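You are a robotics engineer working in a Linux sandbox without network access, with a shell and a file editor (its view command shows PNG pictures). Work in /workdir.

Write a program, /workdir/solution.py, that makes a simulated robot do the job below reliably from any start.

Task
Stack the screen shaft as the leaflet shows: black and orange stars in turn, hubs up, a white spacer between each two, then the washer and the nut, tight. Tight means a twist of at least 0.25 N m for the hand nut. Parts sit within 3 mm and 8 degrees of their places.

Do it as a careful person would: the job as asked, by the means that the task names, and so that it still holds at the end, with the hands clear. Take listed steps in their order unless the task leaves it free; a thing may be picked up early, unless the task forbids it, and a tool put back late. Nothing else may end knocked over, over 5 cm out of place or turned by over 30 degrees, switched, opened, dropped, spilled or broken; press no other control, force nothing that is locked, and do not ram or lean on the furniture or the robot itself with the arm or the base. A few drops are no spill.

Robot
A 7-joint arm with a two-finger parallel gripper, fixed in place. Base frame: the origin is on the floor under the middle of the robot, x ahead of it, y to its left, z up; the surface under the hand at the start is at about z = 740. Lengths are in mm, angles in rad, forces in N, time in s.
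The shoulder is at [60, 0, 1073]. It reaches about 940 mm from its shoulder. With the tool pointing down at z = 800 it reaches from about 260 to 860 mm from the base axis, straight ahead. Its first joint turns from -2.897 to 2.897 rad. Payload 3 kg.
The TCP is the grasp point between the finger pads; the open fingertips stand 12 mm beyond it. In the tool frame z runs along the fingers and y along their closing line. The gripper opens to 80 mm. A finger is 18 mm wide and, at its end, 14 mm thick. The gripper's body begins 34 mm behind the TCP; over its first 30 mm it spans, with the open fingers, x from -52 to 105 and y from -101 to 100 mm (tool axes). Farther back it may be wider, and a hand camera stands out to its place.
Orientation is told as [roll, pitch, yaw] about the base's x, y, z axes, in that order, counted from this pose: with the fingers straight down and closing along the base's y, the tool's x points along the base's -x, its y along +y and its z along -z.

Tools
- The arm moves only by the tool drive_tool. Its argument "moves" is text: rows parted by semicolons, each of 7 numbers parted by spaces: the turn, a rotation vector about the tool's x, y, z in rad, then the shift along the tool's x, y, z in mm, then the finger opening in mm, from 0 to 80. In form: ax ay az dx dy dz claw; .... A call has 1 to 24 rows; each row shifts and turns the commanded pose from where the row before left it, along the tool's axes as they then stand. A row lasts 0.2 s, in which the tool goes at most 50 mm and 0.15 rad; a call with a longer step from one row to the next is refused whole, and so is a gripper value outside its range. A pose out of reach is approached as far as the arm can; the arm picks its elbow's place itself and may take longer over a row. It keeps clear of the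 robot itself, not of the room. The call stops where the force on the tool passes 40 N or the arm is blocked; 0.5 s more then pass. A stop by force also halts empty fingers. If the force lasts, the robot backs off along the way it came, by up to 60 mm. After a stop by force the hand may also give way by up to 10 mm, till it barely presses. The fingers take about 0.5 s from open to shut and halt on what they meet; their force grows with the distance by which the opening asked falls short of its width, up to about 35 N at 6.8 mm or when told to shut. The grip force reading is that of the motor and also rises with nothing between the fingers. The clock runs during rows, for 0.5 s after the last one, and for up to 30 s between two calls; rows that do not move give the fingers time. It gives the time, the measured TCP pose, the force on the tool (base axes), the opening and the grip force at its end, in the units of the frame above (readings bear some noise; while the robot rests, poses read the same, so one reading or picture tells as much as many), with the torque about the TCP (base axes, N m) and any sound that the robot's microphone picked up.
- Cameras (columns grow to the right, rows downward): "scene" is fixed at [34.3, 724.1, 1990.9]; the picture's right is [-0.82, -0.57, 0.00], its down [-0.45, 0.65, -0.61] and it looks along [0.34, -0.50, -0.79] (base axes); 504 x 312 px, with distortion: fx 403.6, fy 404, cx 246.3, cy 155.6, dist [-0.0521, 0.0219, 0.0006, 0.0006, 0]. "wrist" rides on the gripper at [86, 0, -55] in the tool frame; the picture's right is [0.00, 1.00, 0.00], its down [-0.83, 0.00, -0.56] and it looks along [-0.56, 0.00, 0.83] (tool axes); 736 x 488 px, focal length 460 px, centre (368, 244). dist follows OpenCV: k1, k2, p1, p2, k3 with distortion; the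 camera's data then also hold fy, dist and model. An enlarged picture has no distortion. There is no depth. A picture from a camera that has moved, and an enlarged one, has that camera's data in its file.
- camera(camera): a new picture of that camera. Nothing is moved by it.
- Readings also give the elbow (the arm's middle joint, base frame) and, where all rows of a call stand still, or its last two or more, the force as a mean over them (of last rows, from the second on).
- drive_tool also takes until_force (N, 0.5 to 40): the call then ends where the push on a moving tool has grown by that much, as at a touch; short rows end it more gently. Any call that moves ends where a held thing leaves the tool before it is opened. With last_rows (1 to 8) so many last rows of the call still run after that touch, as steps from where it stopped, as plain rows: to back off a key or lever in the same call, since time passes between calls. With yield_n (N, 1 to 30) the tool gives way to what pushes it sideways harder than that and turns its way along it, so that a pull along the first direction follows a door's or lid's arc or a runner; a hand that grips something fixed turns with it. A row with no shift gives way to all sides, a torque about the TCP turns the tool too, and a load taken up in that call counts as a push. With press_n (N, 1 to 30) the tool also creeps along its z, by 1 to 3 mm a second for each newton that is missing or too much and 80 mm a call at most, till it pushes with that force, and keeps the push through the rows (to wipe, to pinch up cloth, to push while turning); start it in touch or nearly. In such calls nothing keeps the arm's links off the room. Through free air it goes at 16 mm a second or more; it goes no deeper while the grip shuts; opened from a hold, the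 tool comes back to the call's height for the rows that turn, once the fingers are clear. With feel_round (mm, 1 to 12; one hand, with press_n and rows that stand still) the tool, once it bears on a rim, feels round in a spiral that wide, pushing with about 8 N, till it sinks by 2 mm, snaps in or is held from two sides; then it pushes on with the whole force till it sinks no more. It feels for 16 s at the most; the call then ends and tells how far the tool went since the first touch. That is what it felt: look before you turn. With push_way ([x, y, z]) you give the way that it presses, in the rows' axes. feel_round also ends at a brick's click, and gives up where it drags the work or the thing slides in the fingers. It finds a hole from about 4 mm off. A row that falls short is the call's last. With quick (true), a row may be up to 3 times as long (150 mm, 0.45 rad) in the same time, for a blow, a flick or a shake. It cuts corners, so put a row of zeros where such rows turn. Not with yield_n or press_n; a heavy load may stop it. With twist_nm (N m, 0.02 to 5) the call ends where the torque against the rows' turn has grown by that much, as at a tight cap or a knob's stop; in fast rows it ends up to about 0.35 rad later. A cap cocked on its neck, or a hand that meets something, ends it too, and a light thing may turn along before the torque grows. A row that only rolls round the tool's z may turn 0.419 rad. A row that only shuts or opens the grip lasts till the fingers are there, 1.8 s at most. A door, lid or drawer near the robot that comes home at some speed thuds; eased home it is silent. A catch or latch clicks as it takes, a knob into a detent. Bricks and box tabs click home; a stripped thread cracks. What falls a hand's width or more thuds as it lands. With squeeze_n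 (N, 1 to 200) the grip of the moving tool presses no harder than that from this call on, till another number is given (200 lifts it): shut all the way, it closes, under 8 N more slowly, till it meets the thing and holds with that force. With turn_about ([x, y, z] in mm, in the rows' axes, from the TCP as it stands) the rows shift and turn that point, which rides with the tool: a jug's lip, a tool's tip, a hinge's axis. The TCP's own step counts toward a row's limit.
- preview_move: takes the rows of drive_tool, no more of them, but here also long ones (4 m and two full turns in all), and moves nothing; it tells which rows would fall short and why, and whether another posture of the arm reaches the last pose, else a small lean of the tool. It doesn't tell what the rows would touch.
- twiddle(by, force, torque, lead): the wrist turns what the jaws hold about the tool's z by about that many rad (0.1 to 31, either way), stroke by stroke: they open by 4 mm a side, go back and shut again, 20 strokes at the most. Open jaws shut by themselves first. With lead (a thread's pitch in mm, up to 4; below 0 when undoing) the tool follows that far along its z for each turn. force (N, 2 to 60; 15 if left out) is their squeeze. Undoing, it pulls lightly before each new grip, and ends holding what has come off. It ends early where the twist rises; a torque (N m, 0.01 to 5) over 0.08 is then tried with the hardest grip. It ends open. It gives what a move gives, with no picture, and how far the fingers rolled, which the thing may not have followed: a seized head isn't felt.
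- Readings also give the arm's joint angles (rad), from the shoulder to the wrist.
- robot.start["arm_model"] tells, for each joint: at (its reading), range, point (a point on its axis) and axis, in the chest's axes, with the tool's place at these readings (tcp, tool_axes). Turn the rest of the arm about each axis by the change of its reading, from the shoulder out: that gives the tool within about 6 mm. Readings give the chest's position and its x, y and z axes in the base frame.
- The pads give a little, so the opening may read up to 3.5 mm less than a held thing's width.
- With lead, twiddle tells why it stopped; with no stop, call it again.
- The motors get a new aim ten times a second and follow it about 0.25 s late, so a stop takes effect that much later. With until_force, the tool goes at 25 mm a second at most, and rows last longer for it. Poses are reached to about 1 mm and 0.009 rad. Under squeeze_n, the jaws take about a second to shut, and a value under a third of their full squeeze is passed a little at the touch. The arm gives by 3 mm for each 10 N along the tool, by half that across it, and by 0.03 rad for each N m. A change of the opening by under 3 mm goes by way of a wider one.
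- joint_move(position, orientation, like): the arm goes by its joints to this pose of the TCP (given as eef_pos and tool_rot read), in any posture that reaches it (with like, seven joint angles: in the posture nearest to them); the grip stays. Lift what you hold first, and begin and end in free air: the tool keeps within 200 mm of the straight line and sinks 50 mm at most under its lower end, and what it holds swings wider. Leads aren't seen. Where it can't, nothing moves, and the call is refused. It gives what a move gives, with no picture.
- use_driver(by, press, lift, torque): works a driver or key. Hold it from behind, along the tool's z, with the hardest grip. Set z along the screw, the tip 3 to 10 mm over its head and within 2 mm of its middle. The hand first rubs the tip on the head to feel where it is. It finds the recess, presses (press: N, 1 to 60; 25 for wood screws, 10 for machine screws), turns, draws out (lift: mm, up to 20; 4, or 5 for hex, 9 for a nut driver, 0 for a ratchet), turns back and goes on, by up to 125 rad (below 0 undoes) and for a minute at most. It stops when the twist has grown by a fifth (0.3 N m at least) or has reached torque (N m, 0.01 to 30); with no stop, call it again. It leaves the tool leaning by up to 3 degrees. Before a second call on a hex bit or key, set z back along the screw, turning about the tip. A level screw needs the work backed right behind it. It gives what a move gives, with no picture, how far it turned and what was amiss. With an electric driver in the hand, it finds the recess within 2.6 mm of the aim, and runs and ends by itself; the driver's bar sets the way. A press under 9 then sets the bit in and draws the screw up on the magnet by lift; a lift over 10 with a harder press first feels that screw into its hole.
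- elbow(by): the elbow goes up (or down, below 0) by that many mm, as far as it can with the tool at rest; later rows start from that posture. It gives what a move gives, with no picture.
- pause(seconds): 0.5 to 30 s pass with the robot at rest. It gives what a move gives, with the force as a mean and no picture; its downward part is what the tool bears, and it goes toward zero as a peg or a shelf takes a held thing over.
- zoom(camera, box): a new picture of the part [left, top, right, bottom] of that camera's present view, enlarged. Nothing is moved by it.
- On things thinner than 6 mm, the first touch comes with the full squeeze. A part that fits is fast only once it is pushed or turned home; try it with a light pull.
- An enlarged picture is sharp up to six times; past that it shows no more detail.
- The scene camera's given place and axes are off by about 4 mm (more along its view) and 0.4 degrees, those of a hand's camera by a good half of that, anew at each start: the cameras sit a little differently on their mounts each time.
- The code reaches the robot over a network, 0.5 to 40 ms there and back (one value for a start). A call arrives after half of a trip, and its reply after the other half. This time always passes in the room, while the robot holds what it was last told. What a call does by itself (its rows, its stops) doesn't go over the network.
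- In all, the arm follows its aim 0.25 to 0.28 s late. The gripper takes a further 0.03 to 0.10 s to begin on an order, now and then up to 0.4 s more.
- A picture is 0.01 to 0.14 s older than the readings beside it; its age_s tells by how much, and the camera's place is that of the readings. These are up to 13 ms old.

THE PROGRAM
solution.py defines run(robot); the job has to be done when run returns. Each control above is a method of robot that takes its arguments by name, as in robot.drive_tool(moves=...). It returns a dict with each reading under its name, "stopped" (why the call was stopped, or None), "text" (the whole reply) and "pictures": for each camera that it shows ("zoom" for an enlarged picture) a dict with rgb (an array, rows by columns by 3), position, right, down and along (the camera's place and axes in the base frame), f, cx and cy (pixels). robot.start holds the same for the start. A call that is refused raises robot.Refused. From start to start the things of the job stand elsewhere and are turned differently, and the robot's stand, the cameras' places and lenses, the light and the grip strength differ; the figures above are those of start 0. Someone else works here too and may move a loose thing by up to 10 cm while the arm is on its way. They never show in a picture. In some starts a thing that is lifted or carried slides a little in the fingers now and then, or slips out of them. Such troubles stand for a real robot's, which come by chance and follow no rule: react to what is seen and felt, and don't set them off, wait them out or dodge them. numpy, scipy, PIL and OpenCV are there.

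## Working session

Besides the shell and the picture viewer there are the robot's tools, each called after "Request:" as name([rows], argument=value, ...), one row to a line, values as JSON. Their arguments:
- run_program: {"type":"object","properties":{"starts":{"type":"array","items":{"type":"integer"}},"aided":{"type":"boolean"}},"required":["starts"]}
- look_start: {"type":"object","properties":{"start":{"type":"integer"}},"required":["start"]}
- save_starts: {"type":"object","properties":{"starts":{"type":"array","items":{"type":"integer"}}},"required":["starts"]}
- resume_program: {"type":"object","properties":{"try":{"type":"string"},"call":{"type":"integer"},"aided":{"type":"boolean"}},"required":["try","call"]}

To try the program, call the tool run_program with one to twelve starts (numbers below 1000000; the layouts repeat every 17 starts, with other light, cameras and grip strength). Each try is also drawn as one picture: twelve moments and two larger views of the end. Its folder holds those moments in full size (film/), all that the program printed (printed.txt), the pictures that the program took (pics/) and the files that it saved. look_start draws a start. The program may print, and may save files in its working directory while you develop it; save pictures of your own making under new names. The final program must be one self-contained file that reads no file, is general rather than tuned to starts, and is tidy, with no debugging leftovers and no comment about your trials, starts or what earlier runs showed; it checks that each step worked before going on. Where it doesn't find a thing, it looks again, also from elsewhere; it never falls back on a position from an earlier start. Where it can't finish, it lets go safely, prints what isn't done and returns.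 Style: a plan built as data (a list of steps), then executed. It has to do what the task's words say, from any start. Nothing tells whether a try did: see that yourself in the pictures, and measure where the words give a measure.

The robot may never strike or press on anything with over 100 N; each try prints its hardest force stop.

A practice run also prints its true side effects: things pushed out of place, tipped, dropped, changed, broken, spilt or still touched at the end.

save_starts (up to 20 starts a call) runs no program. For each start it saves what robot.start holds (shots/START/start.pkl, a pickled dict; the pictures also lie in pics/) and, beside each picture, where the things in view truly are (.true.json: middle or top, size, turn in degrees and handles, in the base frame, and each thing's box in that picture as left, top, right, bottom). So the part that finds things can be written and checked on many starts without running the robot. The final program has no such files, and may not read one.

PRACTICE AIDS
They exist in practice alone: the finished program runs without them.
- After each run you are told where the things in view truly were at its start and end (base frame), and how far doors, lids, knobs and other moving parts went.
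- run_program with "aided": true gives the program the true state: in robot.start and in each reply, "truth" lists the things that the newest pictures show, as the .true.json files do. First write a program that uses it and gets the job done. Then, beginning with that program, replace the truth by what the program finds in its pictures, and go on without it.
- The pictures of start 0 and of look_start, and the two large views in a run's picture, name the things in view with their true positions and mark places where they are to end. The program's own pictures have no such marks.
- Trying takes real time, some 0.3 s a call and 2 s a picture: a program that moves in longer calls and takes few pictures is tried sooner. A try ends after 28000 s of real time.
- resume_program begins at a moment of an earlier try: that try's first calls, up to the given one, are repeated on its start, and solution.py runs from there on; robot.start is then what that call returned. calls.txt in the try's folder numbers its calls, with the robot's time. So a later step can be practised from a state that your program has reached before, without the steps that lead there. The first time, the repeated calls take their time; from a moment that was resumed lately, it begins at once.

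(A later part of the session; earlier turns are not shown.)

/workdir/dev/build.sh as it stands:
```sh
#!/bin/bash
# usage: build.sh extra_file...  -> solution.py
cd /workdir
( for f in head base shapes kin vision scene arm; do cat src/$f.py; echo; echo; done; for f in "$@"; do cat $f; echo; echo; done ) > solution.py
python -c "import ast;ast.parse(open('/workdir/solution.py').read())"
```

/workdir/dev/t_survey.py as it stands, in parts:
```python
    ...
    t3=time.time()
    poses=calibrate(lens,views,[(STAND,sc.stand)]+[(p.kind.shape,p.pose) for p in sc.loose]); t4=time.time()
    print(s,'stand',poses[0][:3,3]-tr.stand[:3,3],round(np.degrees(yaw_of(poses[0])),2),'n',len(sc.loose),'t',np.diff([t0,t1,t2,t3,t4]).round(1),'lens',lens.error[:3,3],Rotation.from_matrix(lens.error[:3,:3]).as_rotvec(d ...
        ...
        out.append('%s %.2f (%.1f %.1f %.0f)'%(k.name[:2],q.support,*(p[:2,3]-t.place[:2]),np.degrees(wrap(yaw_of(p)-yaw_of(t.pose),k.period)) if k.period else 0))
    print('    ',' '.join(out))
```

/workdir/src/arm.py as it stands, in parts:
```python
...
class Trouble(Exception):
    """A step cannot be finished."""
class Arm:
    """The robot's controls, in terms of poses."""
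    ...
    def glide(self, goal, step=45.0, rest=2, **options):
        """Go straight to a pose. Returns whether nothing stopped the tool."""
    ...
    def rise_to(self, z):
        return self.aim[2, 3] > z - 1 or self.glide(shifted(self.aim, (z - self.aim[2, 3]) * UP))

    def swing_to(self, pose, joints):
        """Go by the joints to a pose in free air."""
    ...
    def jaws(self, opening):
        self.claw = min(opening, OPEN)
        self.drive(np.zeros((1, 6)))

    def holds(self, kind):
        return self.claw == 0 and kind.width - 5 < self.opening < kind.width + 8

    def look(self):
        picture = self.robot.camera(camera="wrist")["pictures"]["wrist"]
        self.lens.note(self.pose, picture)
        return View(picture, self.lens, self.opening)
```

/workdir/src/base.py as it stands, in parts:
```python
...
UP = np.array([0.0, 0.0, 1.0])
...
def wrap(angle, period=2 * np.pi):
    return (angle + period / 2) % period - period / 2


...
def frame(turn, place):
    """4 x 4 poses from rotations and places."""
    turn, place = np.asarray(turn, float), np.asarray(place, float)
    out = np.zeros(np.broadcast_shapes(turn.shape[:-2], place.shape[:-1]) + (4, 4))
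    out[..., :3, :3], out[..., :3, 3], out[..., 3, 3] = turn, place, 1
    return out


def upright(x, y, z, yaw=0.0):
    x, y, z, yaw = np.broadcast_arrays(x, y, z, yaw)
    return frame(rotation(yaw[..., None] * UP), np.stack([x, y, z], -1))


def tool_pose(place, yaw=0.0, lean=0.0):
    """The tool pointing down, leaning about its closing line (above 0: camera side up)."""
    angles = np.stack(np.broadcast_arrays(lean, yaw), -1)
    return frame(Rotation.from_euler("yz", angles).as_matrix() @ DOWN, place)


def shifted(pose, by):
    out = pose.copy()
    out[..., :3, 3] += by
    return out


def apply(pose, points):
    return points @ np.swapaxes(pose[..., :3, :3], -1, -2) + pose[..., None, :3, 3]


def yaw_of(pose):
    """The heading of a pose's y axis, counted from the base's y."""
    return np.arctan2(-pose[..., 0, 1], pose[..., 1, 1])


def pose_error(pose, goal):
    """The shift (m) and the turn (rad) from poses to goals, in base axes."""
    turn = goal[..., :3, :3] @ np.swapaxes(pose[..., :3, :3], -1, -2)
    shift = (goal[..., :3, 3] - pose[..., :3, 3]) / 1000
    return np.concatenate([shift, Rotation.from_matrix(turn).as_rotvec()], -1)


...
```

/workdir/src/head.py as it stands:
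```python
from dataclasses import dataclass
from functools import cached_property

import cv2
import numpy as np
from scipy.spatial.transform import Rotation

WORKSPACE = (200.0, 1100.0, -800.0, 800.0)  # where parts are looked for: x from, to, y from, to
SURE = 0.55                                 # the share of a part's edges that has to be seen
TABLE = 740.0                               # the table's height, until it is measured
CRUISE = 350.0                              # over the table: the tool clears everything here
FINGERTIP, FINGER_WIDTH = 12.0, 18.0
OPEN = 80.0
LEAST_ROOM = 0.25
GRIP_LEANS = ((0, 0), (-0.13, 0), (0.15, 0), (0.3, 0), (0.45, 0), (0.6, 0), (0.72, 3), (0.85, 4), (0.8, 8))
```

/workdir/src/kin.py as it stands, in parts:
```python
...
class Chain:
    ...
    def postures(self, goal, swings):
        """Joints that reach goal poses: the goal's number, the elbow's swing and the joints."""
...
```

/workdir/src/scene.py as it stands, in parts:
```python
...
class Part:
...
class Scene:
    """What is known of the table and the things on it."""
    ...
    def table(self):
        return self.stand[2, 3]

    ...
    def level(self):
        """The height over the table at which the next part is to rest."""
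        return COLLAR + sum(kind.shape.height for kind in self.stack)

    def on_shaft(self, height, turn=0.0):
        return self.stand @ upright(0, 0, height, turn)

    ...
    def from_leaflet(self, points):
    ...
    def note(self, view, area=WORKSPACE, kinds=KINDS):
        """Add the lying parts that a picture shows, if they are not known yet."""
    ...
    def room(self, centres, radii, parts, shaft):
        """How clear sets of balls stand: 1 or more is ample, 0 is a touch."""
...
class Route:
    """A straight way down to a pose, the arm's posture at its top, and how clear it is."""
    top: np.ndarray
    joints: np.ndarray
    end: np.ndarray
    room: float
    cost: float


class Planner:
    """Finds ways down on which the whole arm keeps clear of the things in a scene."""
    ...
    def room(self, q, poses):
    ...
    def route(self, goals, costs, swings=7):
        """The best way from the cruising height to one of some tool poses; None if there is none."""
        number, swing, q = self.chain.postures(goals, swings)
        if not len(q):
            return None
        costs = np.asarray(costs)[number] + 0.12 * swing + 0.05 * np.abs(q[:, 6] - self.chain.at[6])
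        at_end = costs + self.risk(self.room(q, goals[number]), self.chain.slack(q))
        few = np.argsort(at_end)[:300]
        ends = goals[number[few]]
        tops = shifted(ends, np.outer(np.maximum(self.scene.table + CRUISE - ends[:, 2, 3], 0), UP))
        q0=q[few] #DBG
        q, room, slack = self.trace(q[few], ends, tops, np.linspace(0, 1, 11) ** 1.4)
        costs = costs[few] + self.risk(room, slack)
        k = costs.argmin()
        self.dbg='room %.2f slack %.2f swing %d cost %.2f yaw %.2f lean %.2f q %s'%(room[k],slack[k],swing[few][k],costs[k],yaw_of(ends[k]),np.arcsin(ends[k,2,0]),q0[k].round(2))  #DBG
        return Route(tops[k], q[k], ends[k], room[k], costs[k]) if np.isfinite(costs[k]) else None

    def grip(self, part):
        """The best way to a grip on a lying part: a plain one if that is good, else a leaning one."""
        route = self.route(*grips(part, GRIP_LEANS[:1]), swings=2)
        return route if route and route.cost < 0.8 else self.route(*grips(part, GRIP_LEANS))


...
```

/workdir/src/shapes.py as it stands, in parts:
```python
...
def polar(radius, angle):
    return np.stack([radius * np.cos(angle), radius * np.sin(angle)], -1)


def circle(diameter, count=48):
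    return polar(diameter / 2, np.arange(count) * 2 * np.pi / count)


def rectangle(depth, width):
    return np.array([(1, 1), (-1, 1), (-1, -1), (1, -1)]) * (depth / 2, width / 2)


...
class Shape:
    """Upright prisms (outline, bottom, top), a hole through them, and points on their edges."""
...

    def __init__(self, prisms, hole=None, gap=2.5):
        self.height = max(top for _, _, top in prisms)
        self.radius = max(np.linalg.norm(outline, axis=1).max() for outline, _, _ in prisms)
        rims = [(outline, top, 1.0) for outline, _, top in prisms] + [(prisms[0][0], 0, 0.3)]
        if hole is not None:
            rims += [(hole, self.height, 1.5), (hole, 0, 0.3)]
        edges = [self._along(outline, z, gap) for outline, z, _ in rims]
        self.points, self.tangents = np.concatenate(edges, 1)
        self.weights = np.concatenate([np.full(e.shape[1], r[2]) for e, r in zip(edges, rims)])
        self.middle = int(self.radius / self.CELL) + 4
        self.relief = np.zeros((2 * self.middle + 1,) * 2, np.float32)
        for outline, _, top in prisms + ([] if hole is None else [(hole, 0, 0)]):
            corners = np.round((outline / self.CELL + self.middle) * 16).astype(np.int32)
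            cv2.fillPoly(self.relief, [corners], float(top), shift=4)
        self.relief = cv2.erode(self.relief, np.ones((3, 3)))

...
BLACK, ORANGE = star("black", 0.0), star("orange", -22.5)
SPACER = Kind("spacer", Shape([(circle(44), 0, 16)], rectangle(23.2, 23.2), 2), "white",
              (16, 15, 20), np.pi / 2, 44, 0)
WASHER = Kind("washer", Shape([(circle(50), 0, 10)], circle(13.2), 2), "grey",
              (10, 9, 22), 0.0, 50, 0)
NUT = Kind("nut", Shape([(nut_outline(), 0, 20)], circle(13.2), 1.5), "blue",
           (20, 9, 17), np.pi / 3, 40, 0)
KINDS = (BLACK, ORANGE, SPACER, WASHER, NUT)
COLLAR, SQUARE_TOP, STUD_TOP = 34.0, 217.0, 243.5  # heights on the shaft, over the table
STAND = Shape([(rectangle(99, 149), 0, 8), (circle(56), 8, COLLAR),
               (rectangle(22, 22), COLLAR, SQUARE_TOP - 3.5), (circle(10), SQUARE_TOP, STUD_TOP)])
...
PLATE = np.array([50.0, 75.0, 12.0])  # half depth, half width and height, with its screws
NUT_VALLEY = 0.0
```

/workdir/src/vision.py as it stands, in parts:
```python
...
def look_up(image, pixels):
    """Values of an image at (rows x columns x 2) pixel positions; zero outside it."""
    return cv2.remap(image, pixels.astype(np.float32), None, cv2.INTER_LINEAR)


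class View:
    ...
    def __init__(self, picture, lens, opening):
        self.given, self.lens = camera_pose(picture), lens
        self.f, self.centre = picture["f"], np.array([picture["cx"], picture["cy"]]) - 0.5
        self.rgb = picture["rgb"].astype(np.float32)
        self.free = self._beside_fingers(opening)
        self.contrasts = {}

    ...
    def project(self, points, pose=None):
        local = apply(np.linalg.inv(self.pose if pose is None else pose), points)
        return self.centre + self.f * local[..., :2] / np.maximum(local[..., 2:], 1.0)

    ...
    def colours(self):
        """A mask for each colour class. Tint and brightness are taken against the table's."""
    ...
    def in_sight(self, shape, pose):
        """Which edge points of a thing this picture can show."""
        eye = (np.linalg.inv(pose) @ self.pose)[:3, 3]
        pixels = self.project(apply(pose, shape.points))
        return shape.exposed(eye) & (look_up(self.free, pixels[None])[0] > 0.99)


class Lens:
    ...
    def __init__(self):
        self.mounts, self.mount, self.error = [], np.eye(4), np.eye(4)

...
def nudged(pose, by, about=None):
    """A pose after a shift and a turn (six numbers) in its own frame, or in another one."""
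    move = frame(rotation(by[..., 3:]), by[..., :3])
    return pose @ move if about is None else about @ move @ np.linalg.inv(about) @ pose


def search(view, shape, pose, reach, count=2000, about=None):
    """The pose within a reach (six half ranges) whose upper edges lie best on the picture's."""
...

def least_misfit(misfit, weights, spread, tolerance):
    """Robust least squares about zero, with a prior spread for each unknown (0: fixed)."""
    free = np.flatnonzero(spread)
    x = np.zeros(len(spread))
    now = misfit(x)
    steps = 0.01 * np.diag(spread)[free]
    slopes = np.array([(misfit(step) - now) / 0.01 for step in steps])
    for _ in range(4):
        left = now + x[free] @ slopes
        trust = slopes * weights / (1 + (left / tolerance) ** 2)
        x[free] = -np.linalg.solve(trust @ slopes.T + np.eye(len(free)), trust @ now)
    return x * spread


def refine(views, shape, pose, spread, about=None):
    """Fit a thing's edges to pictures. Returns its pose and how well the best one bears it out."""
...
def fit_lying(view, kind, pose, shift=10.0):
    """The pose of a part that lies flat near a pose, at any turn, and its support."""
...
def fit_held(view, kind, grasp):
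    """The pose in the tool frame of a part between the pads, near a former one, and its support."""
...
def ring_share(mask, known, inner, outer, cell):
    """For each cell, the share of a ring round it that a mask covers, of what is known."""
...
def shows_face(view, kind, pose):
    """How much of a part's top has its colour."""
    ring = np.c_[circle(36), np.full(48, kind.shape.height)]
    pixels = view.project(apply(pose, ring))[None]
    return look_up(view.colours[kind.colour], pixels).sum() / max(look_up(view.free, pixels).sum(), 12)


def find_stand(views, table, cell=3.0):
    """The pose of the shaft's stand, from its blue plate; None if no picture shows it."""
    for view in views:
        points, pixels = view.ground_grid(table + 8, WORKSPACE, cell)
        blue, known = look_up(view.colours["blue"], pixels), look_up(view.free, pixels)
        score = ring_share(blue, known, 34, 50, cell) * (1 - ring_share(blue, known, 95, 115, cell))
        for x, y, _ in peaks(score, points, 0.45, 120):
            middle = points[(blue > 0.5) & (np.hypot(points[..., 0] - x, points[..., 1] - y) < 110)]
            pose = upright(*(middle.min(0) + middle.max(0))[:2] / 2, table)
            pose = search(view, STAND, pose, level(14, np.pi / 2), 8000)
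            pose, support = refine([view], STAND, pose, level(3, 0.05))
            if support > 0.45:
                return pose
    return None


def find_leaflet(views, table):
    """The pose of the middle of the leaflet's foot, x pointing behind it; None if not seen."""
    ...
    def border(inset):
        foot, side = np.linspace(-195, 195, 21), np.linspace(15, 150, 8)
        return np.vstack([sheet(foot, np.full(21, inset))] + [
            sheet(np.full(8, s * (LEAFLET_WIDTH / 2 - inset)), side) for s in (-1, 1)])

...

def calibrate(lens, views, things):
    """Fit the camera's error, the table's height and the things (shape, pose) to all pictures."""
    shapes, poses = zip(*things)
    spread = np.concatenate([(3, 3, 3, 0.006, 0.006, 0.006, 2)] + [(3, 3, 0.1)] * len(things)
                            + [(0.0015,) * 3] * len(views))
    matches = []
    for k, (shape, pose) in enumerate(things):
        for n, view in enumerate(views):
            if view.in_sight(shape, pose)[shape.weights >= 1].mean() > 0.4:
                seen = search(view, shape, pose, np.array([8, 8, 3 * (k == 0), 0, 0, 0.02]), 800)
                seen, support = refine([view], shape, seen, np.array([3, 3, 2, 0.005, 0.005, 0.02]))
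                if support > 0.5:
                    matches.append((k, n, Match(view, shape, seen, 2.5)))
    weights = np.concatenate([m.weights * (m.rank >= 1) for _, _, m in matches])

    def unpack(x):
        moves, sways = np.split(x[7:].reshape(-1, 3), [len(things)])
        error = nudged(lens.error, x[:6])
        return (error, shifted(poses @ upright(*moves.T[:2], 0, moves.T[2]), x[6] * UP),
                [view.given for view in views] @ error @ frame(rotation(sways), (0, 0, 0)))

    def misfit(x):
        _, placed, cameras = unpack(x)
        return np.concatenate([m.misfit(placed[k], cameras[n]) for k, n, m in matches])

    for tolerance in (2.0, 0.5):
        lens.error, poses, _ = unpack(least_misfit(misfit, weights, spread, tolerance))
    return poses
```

View /workdir/dev/v1.png

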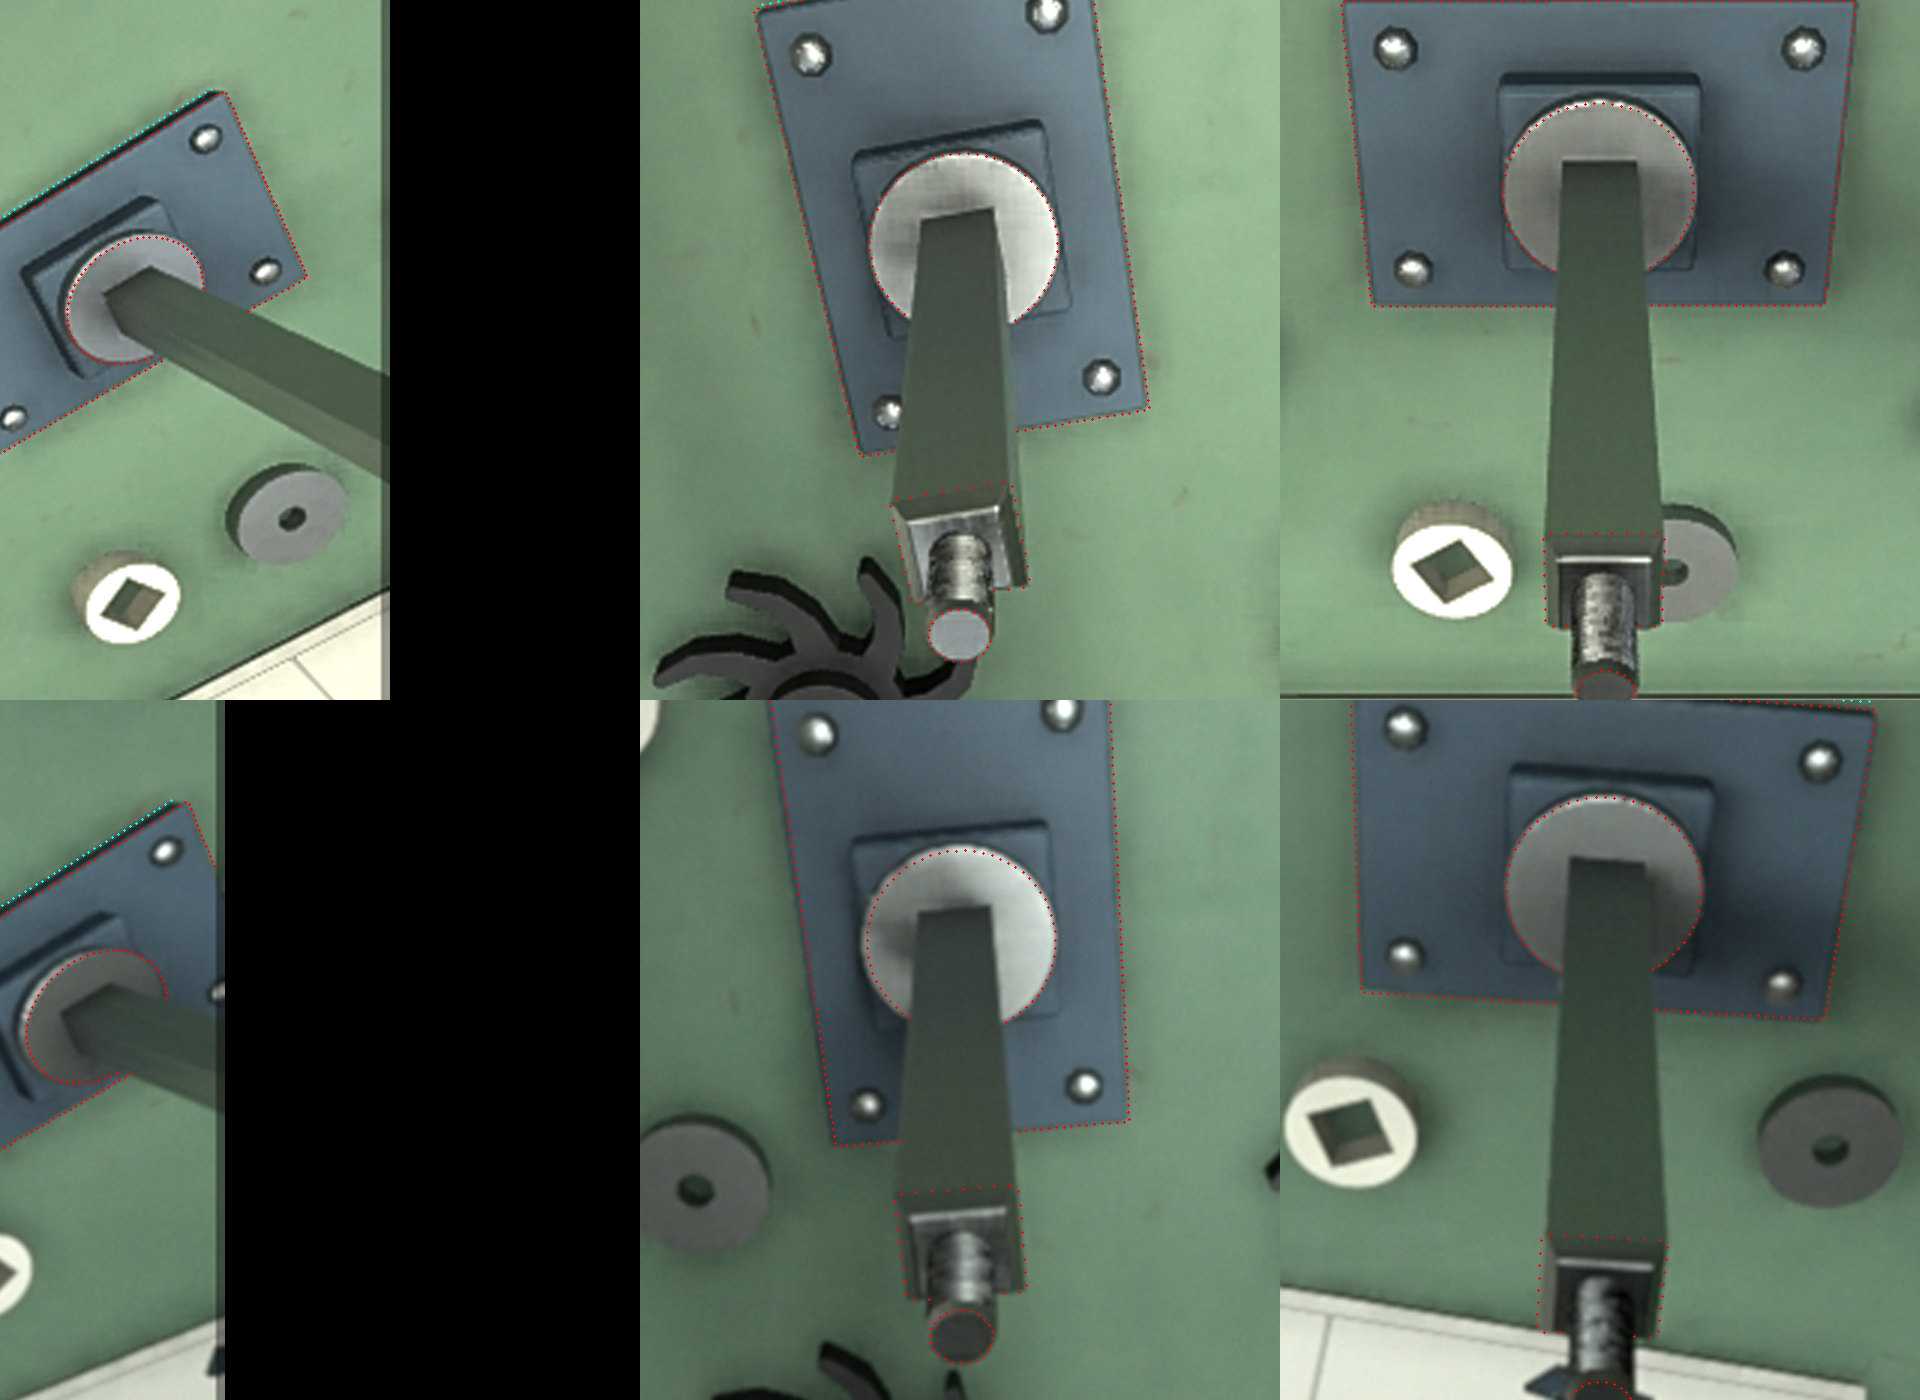

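```bash
cd /workdir; python - <<'E'
def rep(a,b):
    global s
    assert s.count(a)>=1,a
    s=s.replace(a,b)
s=open('src/shapes.py').read()
rep('def __init__(self, prisms, hole=None, gap=2.5):','def __init__(self, prisms, hole=None, gap=2.5, posts=()):')
rep('''        self.points, self.tangents = np.concatenate(edges, 1)
        self.weights = np.concatenate([np.full(e.shape[1], r[2]) for e, r in zip(edges, rims)])
''','''        weights = [np.full(e.shape[1], rim[2]) for e, rim in zip(edges, rims)]
        for outline, bottom, top in posts:
            points = np.array([(x, y, z) for x, y in outline for z in np.arange(bottom, top, 2 * gap)])
            edges.append(np.stack([points, np.tile(UP, (len(points), 1))]))
            weights.append(np.ones(len(points)))
        self.points, self.tangents = np.concatenate(edges, 1)
        self.weights = np.concatenate(weights)
''')
rep(s[s.index('STAND = Shape'):s.index('LEAFLET_WIDTH')],'''SQUARE = (rectangle(22, 22), COLLAR, SQUARE_TOP - 3.5)
STAND = Shape([(rectangle(99.5, 149.5), 0, 8), (circle(57), 8, COLLAR), SQUARE,
               (circle(10.4), SQUARE_TOP, STUD_TOP)], posts=[SQUARE])
''')
open('src/shapes.py','w').write(s)
s=open('src/vision.py').read()
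rep(s[s.index('def calibrate'):],'''def sightings(view, shape, pose, heights):
    """Pixels (height, column, row) at which a picture shows points on the axis of a thing."""
    if view.in_sight(shape, pose)[shape.weights >= 1].mean() < 0.45:
        return []
    tilt = 0.015 * (len(heights) > 1)
    pose = search(view, shape, pose, np.array([8, 8, 0, tilt, tilt, 0.01]), 2000 if tilt else 500)
    pose, support = refine([view], shape, pose, np.array([3, 3, 4, tilt, tilt, 0.02]))
    pixels = view.project(apply(pose, np.outer(heights, UP)))
    shown = look_up(view.free, pixels[None])[0] > 0.99
    return list(np.c_[heights, pixels][shown]) if support > 0.6 else []


def calibrate(lens, views, things):
    """Fit the camera's error, the table's height and the things' places to all pictures.

    A thing is a shape, its pose and the heights of its marks. Returns the new poses."""
    seen = [(k, n, *sighting) for k, thing in enumerate(things) for n, view in enumerate(views)
            for sighting in sightings(view, *thing)]
    thing, picture = np.array(seen, int)[:, :2].T
    marks, pixels = np.array(seen)[:, 2, None, None] * UP, np.array(seen)[:, 3:]
    poses, given = np.array([pose for _, pose, _ in things]), np.array([view.given for view in views])
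    spread = np.concatenate([(2.5, 2.5, 2.5, 0.005, 0.005, 0.005, 1.0)] + [(10, 10)] * len(things)
                            + [(0.3, 0.3, 0.3, 0.001, 0.001, 0.001)] * len(views))

    def unpack(x):
        moves, sways = np.split(x[7:], [2 * len(things)])
        error = nudged(lens.error, x[:6])
        placed = shifted(poses, np.c_[moves.reshape(-1, 2), np.full(len(things), x[6])])
        return error, placed, nudged(given @ error, sways.reshape(-1, 6))

    def misfit(x):
        _, placed, cameras = unpack(x)
        shown = views[0].project(apply(placed[thing], marks), cameras[picture])
        return (shown[:, 0] - pixels).ravel()

    x = least_misfit(misfit, np.full(2 * len(seen), 6.0), spread, 0.8, 12)
    r=misfit(x); print('   calib n',len(seen),'mad %.2f max %.1f'%(np.median(abs(r)),abs(r).max()), r.reshape(-1,2)[thing==0].round(1).tolist())  #DBG
    lens.error, poses, _ = unpack(x)
    return poses
''')
rep('def least_misfit(misfit, weights, spread, tolerance):','def least_misfit(misfit, weights, spread, tolerance, rounds=4):')
rep('    for _ in range(4):\n        left','    for _ in range(rounds):\n        left')
rep('''        score = ring_share(blue, known, 34, 50, cell) * (1 - ring_share(blue, known, 95, 115, cell))
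''','''        green = look_up(view.colours["table"], pixels)
        score = ring_share(blue, known, 34, 50, cell) * (ring_share(green, known, 95, 115, cell) > 0.5)
''')
rep('if support > 0.45:','if support > 0.55:')
open('src/vision.py','w').write(s)
s=open('dev/t_survey.py').read()
rep("[(STAND,sc.stand)]+[(p.kind.shape,p.pose) for p in sc.loose]","[(STAND,sc.stand,(COLLAR,SQUARE_TOP))]+[(p.kind.shape,p.pose,(p.kind.shape.height,)) for p in sc.loose]")
rep("    print('    ',' '.join(out))","    print('    ',' '.join(o for o,q in zip(out,sc.loose) if q.support<0.75 or q.kind in (WASHER,NUT)))")
open('dev/t_survey.py','w').write(s)
E
export OMP_NUM_THREADS=1 OPENBLAS_NUM_THREADS=1; python dev/t_survey.py 9 10 11 12 0 > /tmp/a.txt 2>&1 & python dev/t_survey.py 13 14 15 16 5 > /tmp/b.txt 2>&1; wait; cat /tmp/a.txt /tmp/b.txt
```

```text
   calib n 49 mad 0.08 max 0.6 [[-0.3, -0.4], [0.5, 0.3], [-0.2, 0.0], [-0.2, 0.4], [-0.2, -0.1], [-0.0, 0.0], [0.3, -0.0], [0.6, -0.5], [-0.3, 0.0], [0.2, -0.5], [-0.2, 0.3]]
9 stand [0.54 0.59 0.14] -1.44 n 11 t [ 1.4  1.4 14.5  5.5] lens [ 0.15 -0.61  0.62] [0.22 0.17 0.05]
     nu 0.93 (1.0 1.5 0) wa 0.79 (0.9 0.4 0)
   calib n 54 mad 0.08 max 0.5 [[-0.1, -0.2], [0.2, -0.3], [-0.1, 0.5], [0.2, -0.1], [0.1, -0.2], [0.2, 0.2], [-0.2, -0.1], [-0.1, 0.1], [0.1, 0.2], [-0.3, 0.4]]
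10 stand [ 0.52 -0.84 -0.6 ] -0.16 n 11 t [ 1.2  1.3 14.9  6.3] lens [-1.06  1.58 -2.52] [-0.05  0.16 -0.13]
     wa 0.78 (1.1 -1.5 0) nu 0.95 (0.8 -0.8 -1)
   calib n 51 mad 0.07 max 0.8 [[-0.1, -0.1], [0.1, -0.3], [0.0, 0.4], [0.5, -0.1], [-0.8, -0.1], [-0.1, -0.0], [0.2, -0.0], [-0.0, -0.4], [0.1, 0.0], [0.2, -0.3], [-0.2, 0.8]]
11 stand [ 0.01  0.19 -0.16] 1.8 n 12 t [ 1.2  1.4 12.4  7.1] lens [-2.24 -1.01 -0.97] [0.36 0.11 0.1 ]
     wa 0.55 (64.0 143.3 0) nu 0.95 (-0.1 0.1 1) wa 0.85 (-0.0 0.1 0)
   calib n 55 mad 0.07 max 0.8 [[0.0, -0.0], [0.1, 0.2], [0.3, 0.6], [0.5, -0.0], [-0.7, -0.0], [-0.1, 0.1], [0.4, -0.1], [0.1, -0.2], [-0.2, 0.0], [0.2, -0.3], [-0.2, 0.8]]
12 stand [ 0.41  0.1  -0.52] 0.15 n 11 t [ 1.7  1.2 14.9  6.9] lens [ 0.13  0.71 -1.73] [0.11 0.02 0.05]
     wa 0.83 (1.0 0.4 0) nu 0.96 (0.3 0.5 0)
   calib n 60 mad 0.13 max 0.8 [[-0.4, -0.2], [0.4, 0.0], [-0.3, 0.3], [-0.1, 0.2], [-0.2, -0.1], [-0.5, -0.6], [0.1, -0.1], [0.5, -0.6], [-0.3, 0.2], [0.5, -0.4], [-0.4, 0.2], [-0.2, -0.8], [0.1, 0.4]]
0 stand [ 0.14  0.47 -0.38] 1.52 n 11 t [ 1.6  1.2 14.6  7.9] lens [-0.07  0.79 -3.  ] [0.33 0.04 0.05]
     nu 0.96 (0.2 1.3 0) wa 0.81 (0.7 0.7 0)
   calib n 49 mad 0.07 max 3.8 [[-0.2, -0.1], [0.4, -0.3], [-0.2, 0.9], [0.4, -0.0], [0.0, 0.1], [0.1, -0.0], [0.1, -0.5], [0.2, 0.4], [0.5, -0.2], [-0.2, 3.8]]
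13 stand [ 0.43  0.28 -0.22] -0.29 n 11 t [ 1.7  1.2 15.   5.7] lens [-0.72  0.18 -1.74] [-0.09 -0.04 -0.37]
     nu 0.95 (0.1 0.2 -0) wa 0.75 (0.9 0.1 0)
   calib n 54 mad 0.07 max 3.6 [[-0.2, -0.0], [0.0, -0.5], [0.0, 0.2], [0.1, -0.2], [-0.0, -0.6], [-0.2, 0.3], [-0.1, -0.5], [0.1, 0.1], [0.0, -0.3], [0.0, 3.6]]
14 stand [-0.12  0.26 -0.01] 1.72 n 11 t [ 1.1  1.2 15.3  6.2] lens [-0.49  2.47  0.66] [-0.03 -0.05  0.33]
     wa 0.79 (0.7 0.3 0) nu 0.94 (-0.1 1.3 1)
   calib n 53 mad 0.08 max 1.3 [[-0.1, -0.1], [0.0, -0.3], [0.2, 0.2], [0.6, -0.2], [-1.3, 0.4], [0.1, -0.5], [0.1, 0.3], [0.2, -0.6], [0.0, 0.0], [-0.0, -0.3], [-0.5, 0.1]]
15 stand [-0.22 -0.29  0.2 ] 1.82 n 11 t [ 1.1  1.2 12.4  6.7] lens [0.34 0.13 2.43] [0.12 0.04 0.13]
     wa 0.81 (0.3 0.5 0) nu 0.94 (-0.4 -0.3 -0)
   calib n 55 mad 0.06 max 0.7 [[0.2, 0.1], [0.1, -0.0], [-0.1, 0.2], [-0.1, 0.7], [-0.2, -0.1], [-0.7, 0.1], [-0.1, 0.0], [-0.1, 0.0], [-0.0, 0.0], [-0.3, 0.2], [-0.1, -0.5], [-0.0, -0.1]]
16 stand [ 0.2  -0.18 -0.51] 1.19 n 12 t [ 1.6  1.2 15.1  7.1] lens [-1.97 -0.2  -5.56] [ 0.08  0.05 -0.03]
     wa 0.77 (-0.1 -0.4 0) nu 0.95 (0.0 -0.4 0) wa 0.56 (104.2 205.5 0)
   calib n 56 mad 0.14 max 1.4 [[-0.2, 0.1], [-0.0, 0.6], [-0.1, 0.9], [0.5, -0.0], [-1.0, 0.2], [-0.8, -0.4], [0.4, 0.1], [-1.0, -0.8], [0.1, 0.0], [1.1, -0.6], [-0.4, -0.0], [1.4, -0.6], [-0.1, -0.1]]
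5 stand [-0.07  0.06  0.12] 0.12 n 11 t [ 1.5  1.2 15.7  7.9] lens [ 0.02 -1.73 -2.7 ] [ 0.32 -0.06  0.05]
     nu 0.93 (-0.4 0.6 0) wa 0.78 (0.3 0.7 0)
```

```bash
cd /workdir; sed -i 's/^SURE = 0.55 /SURE = 0.62 /' src/head.py
python - <<'E'
def rep(a,b):
    global s
    assert s.count(a)>=1,a
    s=s.replace(a,b)
s=open('src/scene.py').read()
rep(s[s.index('    def grip(self, part):'):],'''    def plain_grip(self, part):
        """The best way to an upright grip on a lying part, if that is a good one."""
        route = self.route(*grips(part, GRIP_LEANS[:1]), swings=3)
        return route if route and route.cost < 1.5 else None

    def any_grip(self, part):
        return self.route(*grips(part, GRIP_LEANS), swings=8)


def grips(part, leans):
    """Tool poses that hold a lying part from the side, and a cost for each."""
    kind = part.kind
    turn, lean, short = np.array([(t, *way) for t in np.arange(36) * np.pi / 18 for way in leans]).T
    lowest = FINGERTIP * np.cos(lean) + FINGER_WIDTH / 2 * np.abs(np.sin(lean))
    places = np.c_[short[:, None] * polar(1, turn), kind.shoulder + 2 + lowest]
    costs = 1.5 * np.abs(lean) + 0.4 * (lean != 0) + 0.05 * short
    if kind is NUT:  # the pads are to lie against two lobes each
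        costs += 2.0 * (np.abs(wrap(turn, kind.period)) > 0.01)
    return part.pose @ tool_pose(places, turn, lean), costs
''')
open('src/scene.py','w').write(s)
s=open('src/shapes.py').read()
rep('NUT_VALLEY = 0.0\n','')
open('src/shapes.py','w').write(s)
E
cat > src/job.py <<'E'
# ---------------------------------------------------------------- the job

STACK = (BLACK, SPACER, ORANGE, SPACER, BLACK, SPACER, ORANGE, SPACER, BLACK, WASHER, NUT)
LOOKOUTS = (  # sets of tool poses to look from: bearing, distance from the shoulder, height, lean
    [(bearing, 415, 530, 0.2) for bearing in (0, -0.62, 0.62)],
    [(bearing, 640, 400, 0.3) for bearing in (0.8, 0.3, -0.3, -0.8)],
    [(bearing, 400, 420, 0.6) for bearing in (-1.1, -0.35, 0.35, 1.1)],
)
TRIES = 6


class Job:
    def __init__(self, robot):
        self.arm, self.scene = Arm(robot), Scene()
        self.overview = []  # the latest pictures of the whole table

    # -- getting about

    def planner(self, kind=None, but=None, shaft=True):
        return Planner(self.arm.chain, self.scene, kind.width + GAP if kind else OPEN, but, shaft)

    def rise(self):
        self.arm.rise_to(self.scene.table + CRUISE)

    def travel(self, pose, joints=None):
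        """Go over everything to a pose at the cruising height or above. Returns whether it came."""
        self.rise()
        if joints is None:
            joints = self.arm.chain.postures(pose[None], 0)[2]
            if not len(joints):
                return False
        return self.arm.swing_to(pose, np.ravel(joints))

    def lookouts(self, poses):
        """Pictures from a set of lookouts."""
        shoulder, views = self.arm.chain.shoulder, []
        for bearing, distance, height, lean in poses:
            place = np.r_[shoulder[:2] + polar(distance, bearing), self.scene.table + height]
            if self.travel(tool_pose(place, bearing, lean)):
                views.append(self.arm.look())
        return views

    def look_at(self, point, turn, lean, distance):
        """A picture of a point from above, the tool turned against its bearing; None out of reach."""
        pose = tool_pose((0, 0, 0), yaw_towards(point - self.arm.chain.shoulder) + turn, lean)
        camera = pose @ self.arm.lens.mount
        pose = shifted(pose, point - distance * camera[:3, 2] - camera[:3, 3])
        pose[2, 3] = max(pose[2, 3], self.scene.table + CRUISE)
        return self.arm.look() if self.travel(pose) else None

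    # -- finding the things

    def missing(self):
        """The kinds of which fewer parts are known than the stack still needs."""
        needed, known = STACK[len(self.scene.stack):], [part.kind for part in self.scene.loose]
        return [kind for kind in KINDS if known.count(kind) < needed.count(kind)]

    def survey(self):
        """Find the stand, the leaflet and the parts, and with them the camera's error."""
        scene, views, stand = self.scene, [], None
        for poses in LOOKOUTS:
            views += self.lookouts(poses)
            stand = find_stand(views, scene.table) if stand is None else stand
            scene.leaflet = find_leaflet(views, scene.table)
            if stand is not None and scene.leaflet is not None:
                break
        if stand is None:
            raise Trouble("the shaft was not found")
        scene.stand, self.overview = stand, views
        for view in views:
            scene.note(view)
        close = [self.look_at(stand[:3, 3] + 150 * UP, turn, 0.15, 300) for turn in (1.4, 0, -1.4)]
        views = views + [view for view in close if view]
        things = [(STAND, stand, (COLLAR, SQUARE_TOP))]
        things += [(part.kind.shape, part.pose, (part.kind.shape.height,)) for part in scene.loose]
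        stand, *poses = calibrate(self.arm.lens, views, things)
        scene.stand = refine(views, STAND, stand, level(0, 0.05))[0]
        for part, pose in zip(scene.loose, poses):
            part.pose = pose
        print('stand',scene.stand[:3,3].round(2),np.degrees(yaw_of(scene.stand)).round(2),'lens',self.arm.lens.error[:3,3].round(1),[(p.kind.name[:2],round(p.support,2)) for p in scene.loose])  #DBG
        if self.missing():
            self.search_table(LOOKOUTS[1:])

    def search_table(self, sets=LOOKOUTS):
        """Look over the table until every part that is still needed is known."""
        for poses in sets:
            for view in self.lookouts(poses):
                self.scene.note(view, kinds=self.missing())
            if not self.missing():
                return
        raise Trouble("not found: " + ", ".join(kind.name for kind in self.missing()))

    def still_there(self, part):
        """Look at a part from near by and correct its pose. If it is gone, forget it."""
        view = self.arm.look()
        pose, support = refine([view], part.kind.shape, part.pose, level(3, 0.1 * (part.kind.period > 0)))
        if support < 0.7:
            pose, support = fit_lying(view, part.kind, part.pose, 12)
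        print('   look',part.kind.name,(pose[:2,3]-part.place[:2]).round(1),round(support,2))  #DBG
        if support > SURE - 0.1:
            part.pose = pose
            return True
        self.scene.loose.remove(part)
        x, y = part.place[:2]
        near = (x - 200, x + 200, y - 200, y + 200)
        self.scene.note(view, near, [part.kind])
        if part.kind in self.missing():
            self.arm.glide(shifted(self.arm.aim, (self.scene.table + CRUISE - self.arm.aim[2, 3]) * UP))
            self.scene.note(self.arm.look(), near, [part.kind])
        return False

    # -- handling a part

    def pick(self, part, route):
        """Grip a lying part and lift it. Returns its pose in the tool frame; None if that failed."""
        arm, kind = self.arm, part.kind
        grip = np.linalg.inv(part.pose) @ route.end
        if not self.travel(route.top, route.joints):
            return None
        arm.claw, end = kind.width + GAP, route.end
        for height in (130, 40):
            if not arm.glide(shifted(end, height * UP), until_force=None):
                return None
            before = part.pose
            if not self.still_there(part):
                return None
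            turn = wrap(yaw_of(part.pose) - yaw_of(before), kind.period) if kind.period else 0
            part.pose = shifted(before @ upright(0, 0, 0, turn), part.place - before[:3, 3])
            end = part.pose @ grip
            if np.linalg.norm(end[:3, 3] - route.end[:3, 3]) > 8 or abs(turn) > 0.1:
                return None
        arm.glide(shifted(end, (kind.shape.height + 2 - kind.shoulder) * UP), rest=0)
        arm.glide(end, until_force=5)
        if arm.pose[2, 3] > end[2, 3] + 3:
            return None
        arm.jaws(0)
        grasp = np.linalg.inv(arm.pose) @ part.pose
        grasp[1, 3] = 0
        if not arm.holds(kind):
            arm.jaws(kind.width + GAP)
            return None
        self.scene.loose.remove(part)
        arm.glide(route.top)
        return grasp

    def regard(self, kind, grasp):
        """The present pose of a held part in the tool frame; None if it is no longer held."""
        if not self.arm.holds(kind):
            return None
        seen, support = fit_held(self.arm.look(), kind, grasp)
        d=pose_error(grasp,seen); print('   held',kind.name,(1000*d[:3]).round(1),np.degrees(d[3:]).round(1),round(support,2),self.arm.opening)  #DBG
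        return seen if support > 0.4 else grasp

    def free_spots(self, kind, near):
        """Places on the open table, well clear of everything and in easy reach; the nearest first."""
        scene, shoulder = self.scene, self.arm.chain.shoulder
        spots = np.array([np.r_[shoulder[:2] + polar(distance, bearing), scene.table]
                          for distance in range(380, 700, 40) for bearing in np.arange(-1.2, 1.21, 0.08)])
        rings = spots[:, None] + np.c_[circle(260, 12), np.zeros(12)]
        on_table = np.max([look_up(view.colours["table"], view.project(rings)) for view in self.overview], 0)
        clear = np.min([np.linalg.norm(spots - scene.stand[:3, 3], axis=1) - 230, scene.from_leaflet(spots) - 200]
                       + [np.linalg.norm(spots - part.place, axis=1) - part.kind.shape.radius - kind.shape.radius - 60
                          for part in scene.loose], 0)
        spots = spots[(clear > 0) & (on_table.mean(1) > 0.8)]
        return spots[np.argsort(np.linalg.norm(spots - near, axis=1))]

    def set_down(self, kind, grasp):
        """Lay the held part on a free spot where it can be gripped upright."""
        arm, scene = self.arm, self.scene
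        turns = np.arange(12) * np.pi / 6
        for spot in self.free_spots(kind, arm.pose[:3, 3])[::3][:10]:
            part = Part(kind, upright(*spot))
            if not self.is_handy(part):
                continue
            places = upright(*spot, turns)
            route = self.planner(kind).route(places @ np.linalg.inv(grasp), np.zeros(12), swings=2)
            if route is None or route.room < 0.6 or not self.travel(route.top, route.joints):
                continue
            part.pose = route.end @ grasp
            arm.glide(shifted(route.end, 45 * UP))
            grasp = self.regard(kind, grasp)
            if grasp is None:
                break
            end = part.pose @ np.linalg.inv(grasp)
            arm.glide(shifted(end, 10 * UP), rest=0)
            arm.glide(shifted(end, -3 * UP), until_force=3)
            arm.jaws(kind.width + GAP)
            scene.loose.append(part)
            return
        if arm.holds(kind):
            raise Trouble(f"there is no free spot for the {kind.name}")
        arm.jaws(OPEN)

    def is_handy(self, part):
        """Whether a part can be gripped upright, however high the stack grows."""
        full = copy(self.scene)
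        full.stack = STACK[:-1]
        return Planner(self.arm.chain, full, part.kind.width + GAP, part).plain_grip(part) is not None

    def bring_out(self, parts):
        """Move one of some awkward parts, or a part that is in their way, to the open table."""
        options = [(self.planner(part.kind, part).any_grip(part), part) for part in parts]
        if not any(route for route, _ in options):
            others = [other for other in self.scene.loose if other not in parts
                      and any(np.linalg.norm(other.place - part.place) < 200 for part in parts)]
            options = [(self.planner(part.kind, part).any_grip(part), part) for part in others]
        options = [option for option in options if option[0]]
        if not options:
            raise Trouble(f"the arm cannot get at the {parts[0].kind.name}")
        route, part = min(options, key=lambda option: option[0].cost)
        print('  bring out',part.kind.name,part.place[:2].round(),route.dbg)  #DBG
        grasp = self.pick(part, route)
        if grasp is not None:
            self.set_down(part.kind, grasp)

    def gather(self):
        """Bring out the parts that lie too far off, or that the growing stack would shut in."""
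        for _ in range(3 * TRIES):
            if self.missing():
                self.search_table()
            awkward = [part for part in self.scene.loose if not self.is_handy(part)]
            if not awkward:
                return
            self.bring_out(awkward)

    def fetch(self, kind):
        """Take up a part of a kind with the tool upright. Returns its pose in the tool frame."""
        for _ in range(2 * TRIES):
            if kind in self.missing():
                self.search_table()
            parts = sorted((part for part in self.scene.loose if part.kind is kind),
                           key=lambda part: -part.support)
            routes = ((part, self.planner(kind, part).plain_grip(part)) for part in parts)
            part, route = next((option for option in routes if option[1]), (None, None))
            if route is None:
                self.bring_out(parts)
                continue
            print('  fetch',part.kind.name,part.place[:2].round(),route.dbg)  #DBG
            grasp = self.pick(part, route)
            if grasp is not None:
                return grasp
        raise Trouble(f"the {kind.name} could not be picked up")

    # -- on the shaft

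    def line_up(self, kind, grasp):
        """Hold a part just over the stud, square to the shaft. Returns its pose there and its grasp."""
        arm, scene = self.arm, self.scene
        turns = np.arange(0, 2 * np.pi, kind.period or np.pi / 3)
        goals = scene.on_shaft(STUD_TOP + 12, turns) @ np.linalg.inv(grasp)
        route = self.planner(kind, shaft=False).route(goals, np.zeros(len(turns)), swings=0)
        if route is None or not self.travel(route.top, route.joints):
            return None
        over = route.end @ grasp
        arm.glide(shifted(route.end, 10 * UP))
        grasp = self.regard(kind, grasp)
        if grasp is None:
            return None
        arm.glide(over @ np.linalg.inv(grasp))
        return grasp

    def lower(self, grasp, height):
        """Lower a held part down the shaft to a height. Returns how far short of it it stopped."""
        arm = self.arm
        goal = shifted(arm.aim, (self.scene.table + height - (arm.aim @ grasp)[2, 3]) * UP)
        arm.glide(goal, until_force=5)
        print('   lower',((arm.pose@grasp)[:3,3]-self.scene.stand[:3,3]).round(1),height,arm.reply['wrist_force'])  #DBG
        return arm.pose[2, 3] - goal[2, 3]

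    def is_seated(self, kind):
        """Whether a picture shows a part of a kind at the top of the stack."""
        view, seat = self.arm.look(), self.scene.on_shaft(self.scene.level)
        pose = search(view, kind.shape, seat, np.array([1, 1, 4, 0, 0, 0.05]), 600)
        pose, support = refine([view], kind.shape, pose, np.array([1, 1, 4, 0.01, 0.01, 0.05 * (kind.period > 0)]))
        print('   seat',kind.name,(pose[:3,3]-seat[:3,3]).round(1),round(support,2),round(shows_face(view,kind,pose),2))  #DBG
        return support > 0.4 and abs(pose[2, 3] - seat[2, 3]) < 4

    def stack(self, kind):
        """Thread a part on the shaft, as far down as the hand can follow it, and let it settle."""
        arm, scene = self.arm, self.scene
        for _ in range(TRIES):
            grasp = self.line_up(kind, self.fetch(kind))
            if grasp is None:
                arm.jaws(OPEN)
                continue
            under_tool = (arm.aim[2, 3] - (arm.aim @ grasp)[2, 3])
            height = max(scene.level, STUD_TOP - PALM + 4 - under_tool)
            if self.lower(grasp, height) > 2.5:
                raise Trouble('did not go on')
            arm.jaws(kind.width + GAP)
            arm.rise_to(scene.table + STUD_TOP + 60)
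            if self.is_seated(kind):
                scene.stack.append(kind)
                return
            raise Trouble('not seated')
E
cat >> src/head.py <<'E'
GAP, PALM = 18.0, 34.0
E
sed -i '1i from copy import copy' src/head.py
python - <<'E'
def rep(a,b):
    global s
    assert s.count(a)>=1,a
    s=s.replace(a,b)
s=open('/workdir/src/base.py').read()
rep('def pose_error','''def yaw_towards(way):
    return np.arctan2(way[..., 1], way[..., 0])


def pose_error''')
open('/workdir/src/base.py','w').write(s)
s=open('/workdir/src/scene.py').read()
rep("        return Route(tops[k], q[k], ends[k], room[k], costs[k]) if","        Route.dbg=self.dbg  #DBG\n        return Route(tops[k], q[k], ends[k], room[k], costs[k], self.dbg) if")
rep("    cost: float\n","    cost: float\n    dbg: str  #DBG\n")
rep("        Route.dbg=self.dbg  #DBG\n","")
open('/workdir/src/scene.py','w').write(s)
s=open('/workdir/src/job.py').read()
rep(", until_force=None)",")")
open('/workdir/src/job.py','w').write(s)
E
cat > dev/x_run.py <<'E'
VERBOSE=False
import pickle,time,os
def save(job,name):
    sc=job.scene
    pickle.dump(dict(stand=sc.stand,leaflet=sc.leaflet,loose=[(p.kind.name,p.pose,p.support) for p in sc.loose],stack=[k.name for k in sc.stack],
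      mounts=job.arm.lens.mounts,mount=job.arm.lens.mount,error=job.arm.lens.error,aim=job.arm.aim,claw=job.arm.claw),open(name+'.pkl','wb'))
def run(robot):
    job=Job(robot)
    steps=[('survey',job.survey),('gather',job.gather)]+[(k.name,lambda k=k:job.stack(k)) for k in STACK[:-1]]
    for i,(n,f) in enumerate(steps):
        t=time.time(); f(); print('==',n,'t',job.arm.reply['time'],'real %.0f'%(time.time()-t)); save(job,'state%02d'%i)
E
dev/build.sh src/job.py dev/x_run.py
```

```text
(no output)
```

Request:
run_program(starts=[0])

```text
start 0: the program crashed; ended at 197 s after 79 calls; force stops 0; side effects: none; picture: runs/010_start0/film.png
truly, at the start (base frame, mm): screen star middle [501.0, 127.0, 752.0], turned -73.0 degrees; star spacer middle [750.0, -174.0, 748.0], turned -60.0 degrees; screen star middle [514.0, -230.0, 752.0], turned -83.0 degrees; star spacer middle [667.0, -204.0, 748.0], turned -134.0 degrees; screen star middle [494.0, -434.0, 752.0], turned -90.0 degrees; star spacer middle [658.0, -349.0, 748.0], turned -57.0 degrees; screen star middle [533.0, 317.0, 752.0], turned -76.0 degrees; star spacer middle [787.0, -429.0, 748.0], turned -121.0 degrees; screen star middle [710.0, 180.0, 752.0], turned -40.0 degrees; end washer middle [721.0, -68.0, 745.0], turned -63.0 degrees; hand nut middle [763.0, 312.0, 750.0], turned -85.0 degrees
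truly, at the end (base frame, mm): screen star middle [501.0, 127.0, 752.0], turned -73.0 degrees; star spacer middle [750.0, -174.0, 748.0], turned -60.0 degrees; screen star middle [514.0, -230.0, 752.0], turned -83.0 degrees; star spacer middle [380.0, -329.0, 748.0], turned 180.0 degrees; screen star middle [494.0, -434.0, 752.0], turned -90.0 degrees; star spacer middle [658.0, -349.0, 748.0], turned -57.0 degrees; screen star middle [533.0, 317.0, 752.0], turned -76.0 degrees; star spacer middle [451.0, -688.0, 762.0], turned -140.0 degrees; screen star middle [710.0, 180.0, 752.0], turned -40.0 degrees; end washer middle [397.0, 248.0, 745.0], turned 28.0 degrees; hand nut middle [763.0, 312.0, 750.0], turned -85.0 degrees
 667. -203.] room 0.99 slack 0.75 swing 5 cost 0.68 yaw 0.65 lean 0.00 q [-1.    0.98  0.73  1.76 -0.91  0.78 -0.44]
   look spacer [1.1 0.7] 0.99
   look spacer [0.4 0.1] 0.93
   held spacer [ 0.2  0.5 -0.6] [-0.5 -0.4 -1.7] 0.87 42.4
   t 83.8 [382.9, -329.3, 752.5] [-0.007, 0.005, -0.201] F [0.1, 0.3, 0.2] T [0.02, -0.03, 0.0] w 42.4 stopped in row 2: the force on the tool changed by as much as was asked; the commanded pose now lies on the row's line, as far along as the tool got ["stopped in row 2: the force on the tool changed by as much as was asked; the commanded pose now lies on the row's line, as far along as the tool got"]
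  bring out washer [722. -67.] room 0.99 slack 0.67 swing 0 cost 1.13 yaw 0.35 lean 0.45 q [-0.01  1.06 -0.07  1.19 -0.12  1.31 -0.35]
   look washer [0.8 0.4] 0.97
   look washer [ 0.1 -0.1] 0.92
   held washer [ 0.6  0.2 -0.5] [-0.3 -0.1  0.7] 0.94 48.9
   t 127.2 [397.2, 248.1, 756.0] [0.003, 0.452, 1.934] F [0.1, -0.5, 0.3] T [0.03, -0.02, -0.03] w 48.9 stopped in row 3: the force on the tool changed by as much as was asked; the commanded pose now lies on the row's line, as far along as the tool got ["stopped in row 3: the force on the tool changed by as much as was asked; the commanded pose now lies on the row's line, as far along as the tool got"]
  bring out spacer [ 787. -428.] room 3.56 slack 0.36 swing 0 cost 1.16 yaw 1.91 lean 0.45 q [-0.41  1.37 -0.19  0.78 -0.22  0.69 -2.18]
   look spacer [0.5 0.4] 0.99
   look spacer [0.2 0.1] 0.99
   t 158.0 [786.1, -427.5, 1092.0] [-0.004, 0.449, 1.909] F [0.6, 0.1, -0.4] T [-0.03, 0.0, 0.03] w 0.1 stopped in row 10: the held thing left the tool; the commanded pose is now the measured one ['heard: thud', 'stopped in row 10: the held thing left the tool; the commanded pose is now the measured one']
Traceback (most recent call last):
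  File "solution.py", line 1221, in run
    t=time.time(); f(); print('==',n,'t',job.arm.reply['time'],'real %.0f'%(time.time()-t)); save(job,'state%02d'%i)
                   ~^^
  File "solution.py", line 1133, in gather
    self.search_table()
    ~~~~~~~~~~~~~~~~~^^
  File "solution.py", line 1004, in search_table
    raise Trouble("not found: " + ", ".join(kind.name for kind in self.missing()))
<run_path>.Trouble: not found: spacer
```

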